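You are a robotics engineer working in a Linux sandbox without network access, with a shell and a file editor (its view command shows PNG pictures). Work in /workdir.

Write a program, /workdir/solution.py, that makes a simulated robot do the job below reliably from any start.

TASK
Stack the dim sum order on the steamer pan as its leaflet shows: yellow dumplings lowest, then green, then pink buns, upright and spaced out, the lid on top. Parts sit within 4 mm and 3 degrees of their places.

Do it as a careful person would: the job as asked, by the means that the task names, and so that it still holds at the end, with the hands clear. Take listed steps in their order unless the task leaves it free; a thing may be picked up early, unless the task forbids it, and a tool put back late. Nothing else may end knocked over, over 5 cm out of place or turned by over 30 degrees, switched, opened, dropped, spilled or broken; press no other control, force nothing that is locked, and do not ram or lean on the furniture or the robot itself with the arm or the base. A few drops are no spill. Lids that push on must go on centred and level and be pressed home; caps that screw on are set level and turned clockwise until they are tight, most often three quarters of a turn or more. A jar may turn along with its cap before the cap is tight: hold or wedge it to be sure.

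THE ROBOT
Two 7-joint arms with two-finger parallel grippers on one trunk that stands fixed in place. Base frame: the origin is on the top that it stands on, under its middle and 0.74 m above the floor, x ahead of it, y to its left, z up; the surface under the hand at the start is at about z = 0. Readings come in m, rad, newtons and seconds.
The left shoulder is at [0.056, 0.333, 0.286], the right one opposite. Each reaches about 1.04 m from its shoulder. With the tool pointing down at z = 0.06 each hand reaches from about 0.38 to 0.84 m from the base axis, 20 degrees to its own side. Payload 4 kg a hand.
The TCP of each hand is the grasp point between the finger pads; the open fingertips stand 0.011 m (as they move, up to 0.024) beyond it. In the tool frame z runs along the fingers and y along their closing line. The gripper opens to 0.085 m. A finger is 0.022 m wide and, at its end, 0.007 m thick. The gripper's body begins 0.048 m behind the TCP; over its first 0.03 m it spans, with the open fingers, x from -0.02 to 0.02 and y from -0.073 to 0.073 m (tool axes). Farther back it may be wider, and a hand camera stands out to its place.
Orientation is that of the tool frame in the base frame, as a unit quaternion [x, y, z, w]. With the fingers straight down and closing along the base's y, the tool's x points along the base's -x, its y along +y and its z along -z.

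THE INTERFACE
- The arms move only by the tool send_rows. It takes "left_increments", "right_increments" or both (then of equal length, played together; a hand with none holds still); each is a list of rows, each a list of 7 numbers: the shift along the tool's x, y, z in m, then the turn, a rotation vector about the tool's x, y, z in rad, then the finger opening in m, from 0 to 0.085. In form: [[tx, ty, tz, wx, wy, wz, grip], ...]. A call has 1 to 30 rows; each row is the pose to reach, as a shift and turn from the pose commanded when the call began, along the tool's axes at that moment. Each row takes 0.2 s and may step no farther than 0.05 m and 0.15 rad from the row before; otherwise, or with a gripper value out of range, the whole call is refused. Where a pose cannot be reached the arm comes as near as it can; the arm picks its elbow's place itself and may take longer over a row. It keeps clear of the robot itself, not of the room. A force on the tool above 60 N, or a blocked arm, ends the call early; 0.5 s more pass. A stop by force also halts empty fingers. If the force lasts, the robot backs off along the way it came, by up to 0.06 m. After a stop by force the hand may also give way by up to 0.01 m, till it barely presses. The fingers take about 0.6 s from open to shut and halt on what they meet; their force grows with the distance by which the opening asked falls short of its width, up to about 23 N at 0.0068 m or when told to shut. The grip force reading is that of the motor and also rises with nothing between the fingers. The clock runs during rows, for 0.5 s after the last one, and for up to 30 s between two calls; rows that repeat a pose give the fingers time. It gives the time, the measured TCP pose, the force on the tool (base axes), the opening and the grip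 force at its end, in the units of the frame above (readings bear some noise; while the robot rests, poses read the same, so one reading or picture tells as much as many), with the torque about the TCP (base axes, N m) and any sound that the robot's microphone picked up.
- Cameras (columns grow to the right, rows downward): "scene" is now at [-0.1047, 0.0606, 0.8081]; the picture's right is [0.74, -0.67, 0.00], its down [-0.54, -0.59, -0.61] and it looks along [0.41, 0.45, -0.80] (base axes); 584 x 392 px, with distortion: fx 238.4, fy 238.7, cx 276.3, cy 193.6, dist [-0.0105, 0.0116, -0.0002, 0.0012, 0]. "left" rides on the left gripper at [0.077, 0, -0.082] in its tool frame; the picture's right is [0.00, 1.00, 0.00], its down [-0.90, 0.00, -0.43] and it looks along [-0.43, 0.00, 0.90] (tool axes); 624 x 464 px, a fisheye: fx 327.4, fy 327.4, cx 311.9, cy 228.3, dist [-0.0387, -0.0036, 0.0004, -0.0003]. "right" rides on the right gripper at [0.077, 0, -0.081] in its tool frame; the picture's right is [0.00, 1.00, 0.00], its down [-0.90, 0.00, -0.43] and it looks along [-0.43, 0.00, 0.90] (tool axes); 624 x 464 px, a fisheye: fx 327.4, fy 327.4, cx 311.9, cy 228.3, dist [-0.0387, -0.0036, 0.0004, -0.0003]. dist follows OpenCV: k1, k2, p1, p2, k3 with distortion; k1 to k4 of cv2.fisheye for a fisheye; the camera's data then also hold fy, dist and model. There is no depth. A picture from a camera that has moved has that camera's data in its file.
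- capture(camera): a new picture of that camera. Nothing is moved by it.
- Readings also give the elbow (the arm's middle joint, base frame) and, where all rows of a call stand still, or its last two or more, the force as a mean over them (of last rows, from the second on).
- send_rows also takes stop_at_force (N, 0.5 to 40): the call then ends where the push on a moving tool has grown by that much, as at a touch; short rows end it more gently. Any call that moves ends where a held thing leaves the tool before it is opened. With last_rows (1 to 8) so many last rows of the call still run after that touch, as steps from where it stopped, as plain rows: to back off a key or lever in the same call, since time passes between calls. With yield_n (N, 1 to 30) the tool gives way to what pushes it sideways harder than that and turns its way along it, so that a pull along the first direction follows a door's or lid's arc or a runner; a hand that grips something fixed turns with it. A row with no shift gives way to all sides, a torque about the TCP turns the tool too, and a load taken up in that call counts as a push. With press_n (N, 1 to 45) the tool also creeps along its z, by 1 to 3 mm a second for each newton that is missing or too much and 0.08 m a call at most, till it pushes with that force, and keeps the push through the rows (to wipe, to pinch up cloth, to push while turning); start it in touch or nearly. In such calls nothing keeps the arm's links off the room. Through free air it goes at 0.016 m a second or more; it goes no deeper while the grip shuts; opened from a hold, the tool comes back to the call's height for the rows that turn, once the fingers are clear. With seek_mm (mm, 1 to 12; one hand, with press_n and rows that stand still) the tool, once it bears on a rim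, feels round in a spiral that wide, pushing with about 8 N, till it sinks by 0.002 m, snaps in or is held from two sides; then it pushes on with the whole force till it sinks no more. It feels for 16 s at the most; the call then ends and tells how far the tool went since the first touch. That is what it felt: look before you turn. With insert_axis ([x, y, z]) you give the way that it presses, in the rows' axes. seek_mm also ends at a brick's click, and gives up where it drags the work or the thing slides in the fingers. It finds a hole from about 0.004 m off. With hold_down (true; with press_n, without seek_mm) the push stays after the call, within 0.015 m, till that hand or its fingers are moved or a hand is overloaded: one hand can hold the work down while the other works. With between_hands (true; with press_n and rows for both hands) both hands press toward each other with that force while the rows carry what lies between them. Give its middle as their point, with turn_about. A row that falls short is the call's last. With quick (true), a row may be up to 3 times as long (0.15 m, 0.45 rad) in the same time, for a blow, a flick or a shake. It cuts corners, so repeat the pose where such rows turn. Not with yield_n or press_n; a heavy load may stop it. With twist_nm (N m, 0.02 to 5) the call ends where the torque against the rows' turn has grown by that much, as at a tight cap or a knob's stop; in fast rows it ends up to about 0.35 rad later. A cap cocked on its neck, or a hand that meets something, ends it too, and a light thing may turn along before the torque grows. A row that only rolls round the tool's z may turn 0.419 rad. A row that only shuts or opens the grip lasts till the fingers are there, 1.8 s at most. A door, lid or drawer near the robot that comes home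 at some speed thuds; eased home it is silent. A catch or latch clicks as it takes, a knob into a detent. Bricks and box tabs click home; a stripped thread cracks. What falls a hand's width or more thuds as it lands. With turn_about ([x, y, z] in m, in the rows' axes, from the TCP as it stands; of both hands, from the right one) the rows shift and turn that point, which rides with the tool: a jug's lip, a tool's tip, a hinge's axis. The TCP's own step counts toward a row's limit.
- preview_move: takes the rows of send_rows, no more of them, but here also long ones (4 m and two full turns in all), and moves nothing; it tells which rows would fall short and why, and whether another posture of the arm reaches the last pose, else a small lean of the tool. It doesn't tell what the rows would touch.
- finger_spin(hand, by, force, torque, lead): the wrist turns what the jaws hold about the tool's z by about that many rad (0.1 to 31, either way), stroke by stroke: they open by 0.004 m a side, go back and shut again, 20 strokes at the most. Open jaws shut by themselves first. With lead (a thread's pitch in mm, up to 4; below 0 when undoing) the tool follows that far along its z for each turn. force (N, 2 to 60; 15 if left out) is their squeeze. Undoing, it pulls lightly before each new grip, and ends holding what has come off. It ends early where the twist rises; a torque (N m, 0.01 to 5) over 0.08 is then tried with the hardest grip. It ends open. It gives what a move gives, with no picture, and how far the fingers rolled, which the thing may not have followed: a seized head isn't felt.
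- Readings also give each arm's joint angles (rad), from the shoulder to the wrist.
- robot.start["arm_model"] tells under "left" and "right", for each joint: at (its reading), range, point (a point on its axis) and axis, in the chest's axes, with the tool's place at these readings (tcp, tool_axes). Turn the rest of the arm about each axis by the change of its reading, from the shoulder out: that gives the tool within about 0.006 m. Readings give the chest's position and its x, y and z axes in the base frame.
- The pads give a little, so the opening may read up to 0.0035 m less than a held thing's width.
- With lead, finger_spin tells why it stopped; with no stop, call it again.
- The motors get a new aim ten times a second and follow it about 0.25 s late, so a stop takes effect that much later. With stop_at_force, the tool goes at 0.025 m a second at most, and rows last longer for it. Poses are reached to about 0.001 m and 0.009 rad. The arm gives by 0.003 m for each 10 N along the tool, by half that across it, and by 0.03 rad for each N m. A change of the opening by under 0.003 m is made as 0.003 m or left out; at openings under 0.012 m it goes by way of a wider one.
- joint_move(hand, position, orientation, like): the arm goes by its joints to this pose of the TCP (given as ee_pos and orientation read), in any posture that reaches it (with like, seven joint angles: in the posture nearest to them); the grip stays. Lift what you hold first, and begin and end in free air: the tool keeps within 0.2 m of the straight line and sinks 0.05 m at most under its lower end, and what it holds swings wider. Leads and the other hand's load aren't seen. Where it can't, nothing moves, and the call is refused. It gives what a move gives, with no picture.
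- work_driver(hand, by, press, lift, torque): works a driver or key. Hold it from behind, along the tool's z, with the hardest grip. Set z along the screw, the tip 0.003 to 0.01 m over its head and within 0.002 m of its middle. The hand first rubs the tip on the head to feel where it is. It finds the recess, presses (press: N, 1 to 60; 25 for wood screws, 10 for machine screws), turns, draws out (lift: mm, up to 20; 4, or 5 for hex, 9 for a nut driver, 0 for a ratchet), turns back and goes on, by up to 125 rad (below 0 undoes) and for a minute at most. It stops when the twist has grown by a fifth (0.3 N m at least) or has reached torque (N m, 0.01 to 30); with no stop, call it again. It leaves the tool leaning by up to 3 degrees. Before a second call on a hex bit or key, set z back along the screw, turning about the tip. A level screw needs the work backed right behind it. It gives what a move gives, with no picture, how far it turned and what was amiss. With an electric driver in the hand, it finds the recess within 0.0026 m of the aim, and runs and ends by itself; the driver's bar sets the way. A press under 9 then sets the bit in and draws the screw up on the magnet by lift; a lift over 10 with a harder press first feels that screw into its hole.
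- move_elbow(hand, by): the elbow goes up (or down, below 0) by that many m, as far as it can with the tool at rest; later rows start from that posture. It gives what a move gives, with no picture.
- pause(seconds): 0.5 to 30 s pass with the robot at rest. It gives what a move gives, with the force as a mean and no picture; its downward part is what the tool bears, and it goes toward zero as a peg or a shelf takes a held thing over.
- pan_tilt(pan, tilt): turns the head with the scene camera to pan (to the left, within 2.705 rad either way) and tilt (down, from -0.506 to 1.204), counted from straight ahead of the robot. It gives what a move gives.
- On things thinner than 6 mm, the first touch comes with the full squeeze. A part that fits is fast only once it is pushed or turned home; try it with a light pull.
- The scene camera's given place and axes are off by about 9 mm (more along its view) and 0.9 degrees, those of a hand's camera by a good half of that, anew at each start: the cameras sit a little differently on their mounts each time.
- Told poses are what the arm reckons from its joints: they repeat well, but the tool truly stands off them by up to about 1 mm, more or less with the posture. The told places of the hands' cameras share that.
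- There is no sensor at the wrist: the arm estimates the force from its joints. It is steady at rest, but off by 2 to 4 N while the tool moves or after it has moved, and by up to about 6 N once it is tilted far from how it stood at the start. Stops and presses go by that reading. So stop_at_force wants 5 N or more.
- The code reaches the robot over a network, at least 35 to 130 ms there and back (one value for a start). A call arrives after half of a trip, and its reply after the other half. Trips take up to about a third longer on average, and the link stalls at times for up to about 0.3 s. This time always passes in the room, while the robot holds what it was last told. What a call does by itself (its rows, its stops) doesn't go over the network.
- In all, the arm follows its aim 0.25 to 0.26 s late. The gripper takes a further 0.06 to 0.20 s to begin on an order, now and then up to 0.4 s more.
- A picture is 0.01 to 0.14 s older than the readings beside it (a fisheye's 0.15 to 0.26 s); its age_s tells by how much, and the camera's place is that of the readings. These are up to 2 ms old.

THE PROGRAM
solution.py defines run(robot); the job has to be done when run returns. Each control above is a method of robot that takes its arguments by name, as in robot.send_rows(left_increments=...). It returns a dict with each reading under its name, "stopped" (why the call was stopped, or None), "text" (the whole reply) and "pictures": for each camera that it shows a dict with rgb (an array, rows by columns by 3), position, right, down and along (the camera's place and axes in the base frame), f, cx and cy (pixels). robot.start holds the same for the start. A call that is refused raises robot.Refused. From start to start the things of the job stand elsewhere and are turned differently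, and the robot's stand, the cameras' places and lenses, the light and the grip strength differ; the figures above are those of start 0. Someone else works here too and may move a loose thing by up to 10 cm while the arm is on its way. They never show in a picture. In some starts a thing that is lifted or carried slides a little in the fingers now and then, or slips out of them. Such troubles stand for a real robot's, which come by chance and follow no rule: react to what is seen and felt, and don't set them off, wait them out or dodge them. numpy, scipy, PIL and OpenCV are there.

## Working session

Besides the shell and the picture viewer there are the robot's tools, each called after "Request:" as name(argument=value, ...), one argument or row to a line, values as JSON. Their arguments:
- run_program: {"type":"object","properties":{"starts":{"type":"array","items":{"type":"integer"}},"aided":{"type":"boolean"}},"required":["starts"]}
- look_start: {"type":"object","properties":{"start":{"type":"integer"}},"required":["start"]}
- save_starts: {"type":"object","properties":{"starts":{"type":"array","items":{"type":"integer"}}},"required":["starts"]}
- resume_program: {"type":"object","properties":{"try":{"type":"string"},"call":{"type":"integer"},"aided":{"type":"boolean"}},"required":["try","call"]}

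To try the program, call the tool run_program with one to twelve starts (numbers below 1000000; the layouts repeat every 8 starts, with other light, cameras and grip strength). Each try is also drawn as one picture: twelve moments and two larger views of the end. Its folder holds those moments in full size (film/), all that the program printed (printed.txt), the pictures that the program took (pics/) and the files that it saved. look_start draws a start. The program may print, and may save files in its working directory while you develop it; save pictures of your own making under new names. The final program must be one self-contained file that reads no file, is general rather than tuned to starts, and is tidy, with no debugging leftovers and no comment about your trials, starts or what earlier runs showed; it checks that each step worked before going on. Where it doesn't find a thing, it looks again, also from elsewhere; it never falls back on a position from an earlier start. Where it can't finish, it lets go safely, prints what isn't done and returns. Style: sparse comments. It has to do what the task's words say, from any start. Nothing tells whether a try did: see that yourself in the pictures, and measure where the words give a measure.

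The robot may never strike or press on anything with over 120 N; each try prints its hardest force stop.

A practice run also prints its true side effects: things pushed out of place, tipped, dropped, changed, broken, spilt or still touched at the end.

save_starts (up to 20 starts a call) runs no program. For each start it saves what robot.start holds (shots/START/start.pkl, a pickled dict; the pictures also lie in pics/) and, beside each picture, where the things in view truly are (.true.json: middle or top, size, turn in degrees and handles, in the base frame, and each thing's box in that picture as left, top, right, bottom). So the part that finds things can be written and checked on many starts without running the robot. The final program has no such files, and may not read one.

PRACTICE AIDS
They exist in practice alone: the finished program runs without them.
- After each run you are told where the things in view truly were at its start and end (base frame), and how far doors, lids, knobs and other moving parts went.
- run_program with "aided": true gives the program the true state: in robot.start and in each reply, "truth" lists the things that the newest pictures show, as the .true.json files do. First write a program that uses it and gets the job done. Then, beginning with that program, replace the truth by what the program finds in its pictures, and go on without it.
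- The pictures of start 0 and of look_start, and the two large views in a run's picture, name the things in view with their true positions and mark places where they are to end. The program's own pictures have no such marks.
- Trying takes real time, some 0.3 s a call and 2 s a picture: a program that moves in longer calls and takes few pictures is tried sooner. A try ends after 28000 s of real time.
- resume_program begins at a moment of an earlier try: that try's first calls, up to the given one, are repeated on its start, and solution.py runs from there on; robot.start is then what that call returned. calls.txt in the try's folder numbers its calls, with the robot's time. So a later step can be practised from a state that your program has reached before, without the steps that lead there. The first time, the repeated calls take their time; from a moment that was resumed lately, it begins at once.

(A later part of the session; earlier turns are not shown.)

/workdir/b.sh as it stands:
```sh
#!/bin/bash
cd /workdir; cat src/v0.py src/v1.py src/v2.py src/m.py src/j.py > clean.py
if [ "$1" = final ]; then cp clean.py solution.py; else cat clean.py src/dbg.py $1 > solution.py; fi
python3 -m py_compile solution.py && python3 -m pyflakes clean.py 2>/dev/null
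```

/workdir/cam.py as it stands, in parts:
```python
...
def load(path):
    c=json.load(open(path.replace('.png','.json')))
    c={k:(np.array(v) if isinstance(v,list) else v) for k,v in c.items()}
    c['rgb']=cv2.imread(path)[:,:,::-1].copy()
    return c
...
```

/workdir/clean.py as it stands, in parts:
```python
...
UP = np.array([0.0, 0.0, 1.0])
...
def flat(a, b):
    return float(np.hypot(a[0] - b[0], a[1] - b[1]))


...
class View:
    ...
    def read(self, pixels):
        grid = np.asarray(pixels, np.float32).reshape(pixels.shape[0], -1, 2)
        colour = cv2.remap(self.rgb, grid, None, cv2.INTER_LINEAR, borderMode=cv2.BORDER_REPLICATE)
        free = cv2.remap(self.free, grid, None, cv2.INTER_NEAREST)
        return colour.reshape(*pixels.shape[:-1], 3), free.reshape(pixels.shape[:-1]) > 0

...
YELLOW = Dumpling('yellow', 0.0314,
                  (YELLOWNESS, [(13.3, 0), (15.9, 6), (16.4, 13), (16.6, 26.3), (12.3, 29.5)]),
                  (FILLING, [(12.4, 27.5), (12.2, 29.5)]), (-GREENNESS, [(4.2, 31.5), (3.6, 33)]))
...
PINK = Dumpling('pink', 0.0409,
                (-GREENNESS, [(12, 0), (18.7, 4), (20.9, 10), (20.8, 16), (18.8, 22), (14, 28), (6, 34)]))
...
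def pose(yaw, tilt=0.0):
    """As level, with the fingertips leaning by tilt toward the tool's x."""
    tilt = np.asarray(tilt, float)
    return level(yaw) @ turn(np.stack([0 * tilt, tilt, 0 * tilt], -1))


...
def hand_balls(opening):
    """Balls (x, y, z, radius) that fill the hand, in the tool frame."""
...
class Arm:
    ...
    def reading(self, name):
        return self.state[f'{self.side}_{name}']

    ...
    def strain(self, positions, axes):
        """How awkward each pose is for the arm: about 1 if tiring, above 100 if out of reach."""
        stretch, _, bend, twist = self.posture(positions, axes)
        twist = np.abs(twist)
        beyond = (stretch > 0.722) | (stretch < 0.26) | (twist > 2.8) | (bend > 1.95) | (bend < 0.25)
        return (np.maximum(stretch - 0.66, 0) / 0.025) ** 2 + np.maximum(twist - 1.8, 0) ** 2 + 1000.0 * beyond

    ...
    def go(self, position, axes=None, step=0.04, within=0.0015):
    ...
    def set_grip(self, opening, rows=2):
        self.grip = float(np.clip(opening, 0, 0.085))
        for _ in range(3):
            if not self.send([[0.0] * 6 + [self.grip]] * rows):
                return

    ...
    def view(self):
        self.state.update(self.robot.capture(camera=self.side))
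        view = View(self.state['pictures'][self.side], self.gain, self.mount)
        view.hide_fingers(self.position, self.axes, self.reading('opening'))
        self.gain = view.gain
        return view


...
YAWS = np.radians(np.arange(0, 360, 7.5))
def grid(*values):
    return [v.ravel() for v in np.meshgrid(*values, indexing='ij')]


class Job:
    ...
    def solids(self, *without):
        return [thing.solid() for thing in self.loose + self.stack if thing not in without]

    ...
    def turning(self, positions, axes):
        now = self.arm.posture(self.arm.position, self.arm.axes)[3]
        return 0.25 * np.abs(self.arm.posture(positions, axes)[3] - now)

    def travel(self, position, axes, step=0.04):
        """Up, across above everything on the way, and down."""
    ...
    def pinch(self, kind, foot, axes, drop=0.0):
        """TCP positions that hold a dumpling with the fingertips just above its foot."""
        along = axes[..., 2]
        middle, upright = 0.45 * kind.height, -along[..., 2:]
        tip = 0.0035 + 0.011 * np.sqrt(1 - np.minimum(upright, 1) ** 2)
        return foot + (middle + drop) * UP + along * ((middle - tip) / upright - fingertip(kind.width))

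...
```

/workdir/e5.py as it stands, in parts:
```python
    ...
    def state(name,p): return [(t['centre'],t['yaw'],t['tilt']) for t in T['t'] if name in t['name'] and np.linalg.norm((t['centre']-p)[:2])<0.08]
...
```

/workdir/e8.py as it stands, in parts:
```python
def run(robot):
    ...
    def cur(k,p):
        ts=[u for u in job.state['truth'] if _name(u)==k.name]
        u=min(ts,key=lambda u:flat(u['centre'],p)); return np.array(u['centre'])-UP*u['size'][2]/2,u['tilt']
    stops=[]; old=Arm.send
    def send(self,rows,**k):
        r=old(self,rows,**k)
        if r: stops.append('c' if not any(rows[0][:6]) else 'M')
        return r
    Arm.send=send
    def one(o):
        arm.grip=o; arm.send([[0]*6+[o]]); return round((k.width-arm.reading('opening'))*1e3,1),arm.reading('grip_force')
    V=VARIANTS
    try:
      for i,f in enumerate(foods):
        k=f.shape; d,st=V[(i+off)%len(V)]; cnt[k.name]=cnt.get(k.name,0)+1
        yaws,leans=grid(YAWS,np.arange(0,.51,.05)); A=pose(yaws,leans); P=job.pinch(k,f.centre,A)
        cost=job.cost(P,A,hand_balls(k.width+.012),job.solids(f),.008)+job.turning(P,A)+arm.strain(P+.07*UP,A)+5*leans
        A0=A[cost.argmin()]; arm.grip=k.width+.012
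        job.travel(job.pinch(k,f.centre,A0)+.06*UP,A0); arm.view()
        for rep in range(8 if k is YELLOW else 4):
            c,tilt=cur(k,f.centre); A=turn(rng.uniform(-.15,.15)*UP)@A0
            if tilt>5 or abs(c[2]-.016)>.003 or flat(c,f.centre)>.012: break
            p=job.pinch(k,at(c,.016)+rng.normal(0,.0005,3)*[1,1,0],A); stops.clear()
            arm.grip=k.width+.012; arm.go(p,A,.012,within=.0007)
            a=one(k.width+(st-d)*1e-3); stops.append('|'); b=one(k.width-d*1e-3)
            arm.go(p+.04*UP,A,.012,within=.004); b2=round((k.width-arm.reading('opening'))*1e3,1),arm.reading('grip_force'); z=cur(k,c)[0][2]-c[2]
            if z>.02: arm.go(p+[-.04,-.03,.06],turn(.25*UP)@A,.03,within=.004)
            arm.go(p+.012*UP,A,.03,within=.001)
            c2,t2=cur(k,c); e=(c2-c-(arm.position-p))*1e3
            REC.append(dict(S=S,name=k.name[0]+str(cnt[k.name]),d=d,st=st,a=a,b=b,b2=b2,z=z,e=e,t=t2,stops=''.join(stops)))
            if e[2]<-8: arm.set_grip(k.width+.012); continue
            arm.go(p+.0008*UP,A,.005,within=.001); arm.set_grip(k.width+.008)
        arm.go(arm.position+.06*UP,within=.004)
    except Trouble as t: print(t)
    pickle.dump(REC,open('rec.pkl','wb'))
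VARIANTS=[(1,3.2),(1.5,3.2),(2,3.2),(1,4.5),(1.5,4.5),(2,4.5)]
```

```bash
cd /workdir && python3 - <<'E'
s=open('e8.py').read()
a=s.index("    V=VARIANTS")
s=s[:a]+'''    r=robot.preview_move(left_increments=[[0,0,0,0,0,0,.05]]); print([x for x in r if 'open' in x or 'time' in x]); PV='left_opening' in r
    def sample(n):
        o=[]
        for _ in range(n):
            r=robot.preview_move(left_increments=[[0,0,0,0,0,0,arm.grip]]) if PV else robot.capture(camera='right')
            o.append((r['time_s'],r['left_opening'],r['left_grip_force']))
            if r['time_s']-t0>1.7: break
        return o
    f=[f for f in foods if f.shape is PINK][1]; k=PINK
    yaws,leans=grid(YAWS,np.arange(0,.51,.05)); A=pose(yaws,leans); P=job.pinch(k,f.centre,A)
    cost=job.cost(P,A,hand_balls(.07),job.solids(f),.008)+job.turning(P,A)+arm.strain(P+.07*UP,A)+5*leans
    A=A[cost.argmin()]; arm.grip=k.width+.012; p=job.pinch(k,f.centre,A)
    job.travel(p+.06*UP,A); arm.go(p,A,.012,within=.0007)
    for rep in range(36 if PV else 15):
        st=[4.5,12,28][rep%3]
        arm.set_grip(k.width+.015); arm.set_grip(k.width+(st-2)*1e-3)
        t0=job.state['time_s']; arm.grip=k.width-.002; r=arm.send([[0,0,.0003*(-1)**rep,0,0,0,arm.grip]])
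        o=[(job.state['time_s'],arm.reading('opening'),arm.reading('grip_force'))]+sample(20)
        REC.append((st,r[:20],[(round(t-t0,2),round((k.width-x)*1e3,1),g) for t,x,g in o]))
    arm.set_grip(k.width+.012); arm.go(p+.08*UP,A)
    pickle.dump((S,REC),open('rec.pkl','wb'))
'''
open('e11.py','w').write(s)
E
./b.sh e11.py
```

```text
(no output)
```

Request:
run_program(
  starts=[44,10],
  aided=true,
)

```text
start 44: the program crashed; ended at 29 s after 17 calls; force stops 0; side effects: dimsum peach2 is still touched; picture: runs/017_start44/film.png
truly, at the start (base frame, m): dim sum basket middle [0.572, 0.184, 0.04], turned 78.0 degrees; pork dumpling middle [0.716, 0.681, 0.03], turned 78.0 degrees; pork dumpling middle [0.671, 0.766, 0.03], turned 128.0 degrees; pork dumpling middle [0.611, 0.779, 0.03], turned 178.0 degrees; pork dumpling middle [0.474, 0.733, 0.03], turned -132.0 degrees; dim sum basket middle [0.4, 0.211, 0.04], turned 78.0 degrees; chive dumpling middle [0.732, 0.753, 0.032], turned 78.0 degrees; chive dumpling middle [0.595, 0.707, 0.032], turned 128.0 degrees; chive dumpling middle [0.489, 0.805, 0.032], turned 178.0 degrees; dim sum basket middle [0.436, 0.382, 0.04], turned 78.0 degrees; peach bun middle [0.656, 0.694, 0.034], turned 78.0 degrees; peach bun middle [0.534, 0.72, 0.034], turned 128.0 degrees; peach bun middle [0.55, 0.792, 0.034], turned 178.0 degrees; dim sum lid middle [0.476, 0.583, 0.042], turned 78.0 degrees; dim sum leaflet middle [0.259, 0.617, 0.133], turned 72.0 degrees; staff t-shirt middle [0.27, -0.015, 0.044], its own corners (two of the hem, then the upper outer ends) [[0.364, -0.026, 0.004], [0.255, -0.031, 0.002], [0.375, 0.095, 0.012], [0.325, -0.088, 0.001]], the middle of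 its top edge [0.168, 0.04, 0.005], 12% lying open
truly, at the end (base frame, m): dim sum basket middle [0.572, 0.184, 0.04], turned 78.0 degrees; pork dumpling middle [0.716, 0.681, 0.03], turned 78.0 degrees; pork dumpling middle [0.671, 0.766, 0.03], turned 128.0 degrees; pork dumpling middle [0.611, 0.779, 0.03], turned 178.0 degrees; pork dumpling middle [0.474, 0.733, 0.03], turned -132.0 degrees; dim sum basket middle [0.4, 0.211, 0.04], turned 78.0 degrees; chive dumpling middle [0.732, 0.753, 0.032], turned 78.0 degrees; chive dumpling middle [0.595, 0.707, 0.032], turned 128.0 degrees; chive dumpling middle [0.489, 0.805, 0.032], turned 178.0 degrees; dim sum basket middle [0.436, 0.382, 0.04], turned 78.0 degrees; peach bun middle [0.656, 0.694, 0.034], turned 78.0 degrees; peach bun middle [0.534, 0.721, 0.034], turned 128.0 degrees; peach bun middle [0.55, 0.792, 0.034], turned 178.0 degrees; dim sum lid middle [0.476, 0.583, 0.042], turned 78.0 degrees; dim sum tray middle [0.603, 0.743, 0.018], turned 78.0 degrees; dim sum board middle [0.544, 0.471, 0.006], turned 78.0 degrees
[]
Traceback (most recent call last):
  File "solution.py", line 1267, in run
    o=[(job.state['time_s'],arm.reading('opening'),arm.reading('grip_force'))]+sample(20)
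                                                                               ~~~~~~^^^^
  File "solution.py", line 1255, in sample
    o.append((r['time_s'],r['left_opening'],r['left_grip_force']))
              ~^^^^^^^^^^
KeyError: 'time_s'

start 10: the program crashed; ended at 35 s after 18 calls; force stops 0; side effects: dimsum peach2 is still touched; picture: runs/017_start10/film.png
truly, at the start (base frame, m): dim sum basket middle [0.581, 0.152, 0.04], turned 78.0 degrees; pork dumpling middle [0.725, 0.649, 0.03], turned 78.0 degrees; pork dumpling middle [0.68, 0.734, 0.03], turned 128.0 degrees; pork dumpling middle [0.619, 0.747, 0.03], turned 178.0 degrees; pork dumpling middle [0.482, 0.701, 0.03], turned -132.0 degrees; dim sum basket middle [0.409, 0.179, 0.04], turned 78.0 degrees; chive dumpling middle [0.74, 0.721, 0.032], turned 78.0 degrees; chive dumpling middle [0.604, 0.675, 0.032], turned 128.0 degrees; chive dumpling middle [0.498, 0.773, 0.032], turned 178.0 degrees; dim sum basket middle [0.445, 0.35, 0.04], turned 78.0 degrees; peach bun middle [0.664, 0.662, 0.034], turned 78.0 degrees; peach bun middle [0.543, 0.688, 0.034], turned 128.0 degrees; peach bun middle [0.558, 0.76, 0.034], turned 178.0 degrees; dim sum lid middle [0.485, 0.551, 0.042], turned 78.0 degrees; folded staff t-shirt middle [0.388, -0.334, 0.029], turned 79.0 degrees; folded staff t-shirt middle [0.395, -0.329, 0.01], turned 77.0 degrees
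truly, at the end (base frame, m): dim sum basket middle [0.581, 0.152, 0.04], turned 78.0 degrees; pork dumpling middle [0.725, 0.649, 0.03], turned 78.0 degrees; pork dumpling middle [0.68, 0.734, 0.03], turned 128.0 degrees; pork dumpling middle [0.619, 0.747, 0.03], turned 178.0 degrees; pork dumpling middle [0.482, 0.701, 0.03], turned -132.0 degrees; dim sum basket middle [0.409, 0.179, 0.04], turned 78.0 degrees; chive dumpling middle [0.74, 0.721, 0.032], turned 78.0 degrees; chive dumpling middle [0.604, 0.675, 0.032], turned 128.0 degrees; chive dumpling middle [0.498, 0.773, 0.032], turned 178.0 degrees; dim sum basket middle [0.445, 0.35, 0.04], turned 78.0 degrees; peach bun middle [0.664, 0.662, 0.034], turned 78.0 degrees; peach bun middle [0.543, 0.688, 0.034], turned 128.0 degrees; peach bun middle [0.558, 0.76, 0.034], turned 178.0 degrees; dim sum lid middle [0.485, 0.551, 0.042], turned 78.0 degrees; dim sum tray middle [0.611, 0.711, 0.018], turned 78.0 degrees; dim sum board middle [0.553, 0.439, 0.006], turned 78.0 degrees
[]
Traceback (most recent call last):
  File "solution.py", line 1267, in run
    o=[(job.state['time_s'],arm.reading('opening'),arm.reading('grip_force'))]+sample(20)
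                                                                               ~~~~~~^^^^
  File "solution.py", line 1255, in sample
    o.append((r['time_s'],r['left_opening'],r['left_grip_force']))
              ~^^^^^^^^^^
KeyError: 'time_s'
```

```bash
cd /workdir && python3 - <<'E'
s=open('e8.py').read()
a=s.index("    V=VARIANTS")
s=s[:a]+'''    t0=job.state['time_s']; r=robot.pan_tilt(pan=job.state['head pan, tilt'][0],tilt=job.state['head pan, tilt'][1]); job.state.update(r); print('pan_tilt',r['time_s']-t0)
    f=[f for f in foods if f.shape is PINK][1]; k=PINK
    yaws,leans=grid(YAWS,np.arange(0,.51,.05)); A=pose(yaws,leans); P=job.pinch(k,f.centre,A)
    cost=job.cost(P,A,hand_balls(.07),job.solids(f),.008)+job.turning(P,A)+arm.strain(P+.07*UP,A)+5*leans
    A=A[cost.argmin()]; arm.grip=k.width+.012; p=job.pinch(k,f.centre,A)
    job.travel(p+.06*UP,A); arm.go(p,A,.012,within=.0007)
    for rep in range(21):
        st=[4.5,12,28][rep%3]
        arm.set_grip(k.width+.015); arm.set_grip(k.width+(st-2)*1e-3)
        t0=job.state['time_s']; arm.grip=k.width-.002; r=arm.send([[0,0,.0003*(-1)**rep,0,0,0,arm.grip]])
        o=(job.state['time_s']-t0,k.width-arm.reading('opening'),arm.reading('grip_force')); P=[]
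        for _ in range(11):
            c=robot.capture(camera='left'); P.append((np.asarray(c['pictures']['left']['rgb'])[270:370,180:450].copy(),c['pictures']['left'].get('age_s')))
        job.state.update(robot.pause(seconds=.5))
        REC.append((st,r[:20],o,(job.state['time_s']-t0,k.width-arm.reading('opening'),arm.reading('grip_force')),P))
    print(list(c),list(c['pictures']['left']))
    arm.set_grip(k.width+.012); arm.go(p+.08*UP,A)
    pickle.dump((S,REC),open('rec.pkl','wb'))
'''
open('e11.py','w').write(s)
E
./b.sh e11.py
```

```text
(no output)
```

Request:
run_program(
  starts=[44,10],
  aided=true,
)

```text
start 44: the program ran to its end; ended at 154 s after 329 calls; force stops 0; side effects: none; picture: runs/018_start44/film.png
truly, at the start (base frame, m): dim sum basket middle [0.572, 0.184, 0.04], turned 78.0 degrees; pork dumpling middle [0.716, 0.681, 0.03], turned 78.0 degrees; pork dumpling middle [0.671, 0.766, 0.03], turned 128.0 degrees; pork dumpling middle [0.611, 0.779, 0.03], turned 178.0 degrees; pork dumpling middle [0.474, 0.733, 0.03], turned -132.0 degrees; dim sum basket middle [0.4, 0.211, 0.04], turned 78.0 degrees; chive dumpling middle [0.732, 0.753, 0.032], turned 78.0 degrees; chive dumpling middle [0.595, 0.707, 0.032], turned 128.0 degrees; chive dumpling middle [0.489, 0.805, 0.032], turned 178.0 degrees; dim sum basket middle [0.436, 0.382, 0.04], turned 78.0 degrees; peach bun middle [0.656, 0.694, 0.034], turned 78.0 degrees; peach bun middle [0.534, 0.72, 0.034], turned 128.0 degrees; peach bun middle [0.55, 0.792, 0.034], turned 178.0 degrees; dim sum lid middle [0.476, 0.583, 0.042], turned 78.0 degrees; dim sum leaflet middle [0.259, 0.617, 0.133], turned 72.0 degrees; staff t-shirt middle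 [0.27, -0.015, 0.044], its own corners (two of the hem, then the upper outer ends) [[0.364, -0.026, 0.004], [0.255, -0.031, 0.002], [0.375, 0.095, 0.012], [0.325, -0.088, 0.001]], the middle of its top edge [0.168, 0.04, 0.005], 12% lying open
truly, at the end (base frame, m): dim sum basket middle [0.572, 0.184, 0.04], turned 78.0 degrees; pork dumpling middle [0.716, 0.681, 0.03], turned 78.0 degrees; pork dumpling middle [0.671, 0.766, 0.03], turned 128.0 degrees; pork dumpling middle [0.611, 0.779, 0.03], turned 178.0 degrees; pork dumpling middle [0.474, 0.733, 0.03], turned -132.0 degrees; dim sum basket middle [0.4, 0.211, 0.04], turned 78.0 degrees; chive dumpling middle [0.732, 0.753, 0.032], turned 78.0 degrees; chive dumpling middle [0.595, 0.707, 0.032], turned 128.0 degrees; chive dumpling middle [0.489, 0.805, 0.032], turned 178.0 degrees; dim sum basket middle [0.436, 0.382, 0.04], turned 78.0 degrees; peach bun middle [0.656, 0.694, 0.034], turned 78.0 degrees; peach bun middle [0.535, 0.722, 0.034], turned 128.0 degrees; peach bun middle [0.55, 0.792, 0.034], turned 178.0 degrees; dim sum lid middle [0.476, 0.583, 0.042], turned 78.0 degrees; dim sum tray middle [0.603, 0.743, 0.018], turned 78.0 degrees; dim sum board middle [0.544, 0.471, 0.006], turned 78.0 degrees
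pan_tilt 1.1999999999999993
['stopped', 'text', 'taken', 'truth', 'pictures'] ['position', 'right', 'down', 'along', 'f', 'cx', 'cy', 'fy', 'dist', 'model', 'age_s', 'rgb']

start 10: the program ran to its end; ended at 146 s after 329 calls; force stops 0; side effects: none; picture: runs/018_start10/film.png
truly, at the start (base frame, m): dim sum basket middle [0.581, 0.152, 0.04], turned 78.0 degrees; pork dumpling middle [0.725, 0.649, 0.03], turned 78.0 degrees; pork dumpling middle [0.68, 0.734, 0.03], turned 128.0 degrees; pork dumpling middle [0.619, 0.747, 0.03], turned 178.0 degrees; pork dumpling middle [0.482, 0.701, 0.03], turned -132.0 degrees; dim sum basket middle [0.409, 0.179, 0.04], turned 78.0 degrees; chive dumpling middle [0.74, 0.721, 0.032], turned 78.0 degrees; chive dumpling middle [0.604, 0.675, 0.032], turned 128.0 degrees; chive dumpling middle [0.498, 0.773, 0.032], turned 178.0 degrees; dim sum basket middle [0.445, 0.35, 0.04], turned 78.0 degrees; peach bun middle [0.664, 0.662, 0.034], turned 78.0 degrees; peach bun middle [0.543, 0.688, 0.034], turned 128.0 degrees; peach bun middle [0.558, 0.76, 0.034], turned 178.0 degrees; dim sum lid middle [0.485, 0.551, 0.042], turned 78.0 degrees; folded staff t-shirt middle [0.388, -0.334, 0.029], turned 79.0 degrees; folded staff t-shirt middle [0.395, -0.329, 0.01], turned 77.0 degrees
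truly, at the end (base frame, m): dim sum basket middle [0.581, 0.152, 0.04], turned 78.0 degrees; pork dumpling middle [0.725, 0.649, 0.03], turned 78.0 degrees; pork dumpling middle [0.68, 0.734, 0.03], turned 128.0 degrees; pork dumpling middle [0.619, 0.747, 0.03], turned 178.0 degrees; pork dumpling middle [0.482, 0.701, 0.03], turned -132.0 degrees; dim sum basket middle [0.409, 0.179, 0.04], turned 78.0 degrees; chive dumpling middle [0.74, 0.721, 0.032], turned 78.0 degrees; chive dumpling middle [0.604, 0.675, 0.032], turned 128.0 degrees; chive dumpling middle [0.498, 0.773, 0.032], turned 178.0 degrees; dim sum basket middle [0.445, 0.35, 0.04], turned 78.0 degrees; peach bun middle [0.664, 0.662, 0.034], turned 78.0 degrees; peach bun middle [0.544, 0.687, 0.034], turned 127.0 degrees; peach bun middle [0.558, 0.76, 0.034], turned 178.0 degrees; dim sum lid middle [0.485, 0.551, 0.042], turned 78.0 degrees; dim sum tray middle [0.611, 0.711, 0.018], turned 78.0 degrees; dim sum board middle [0.553, 0.439, 0.006], turned 78.0 degrees
pan_tilt 1.0
['stopped', 'text', 'taken', 'truth', 'pictures'] ['position', 'right', 'down', 'along', 'f', 'cx', 'cy', 'fy', 'dist', 'model', 'age_s', 'rgb']
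```

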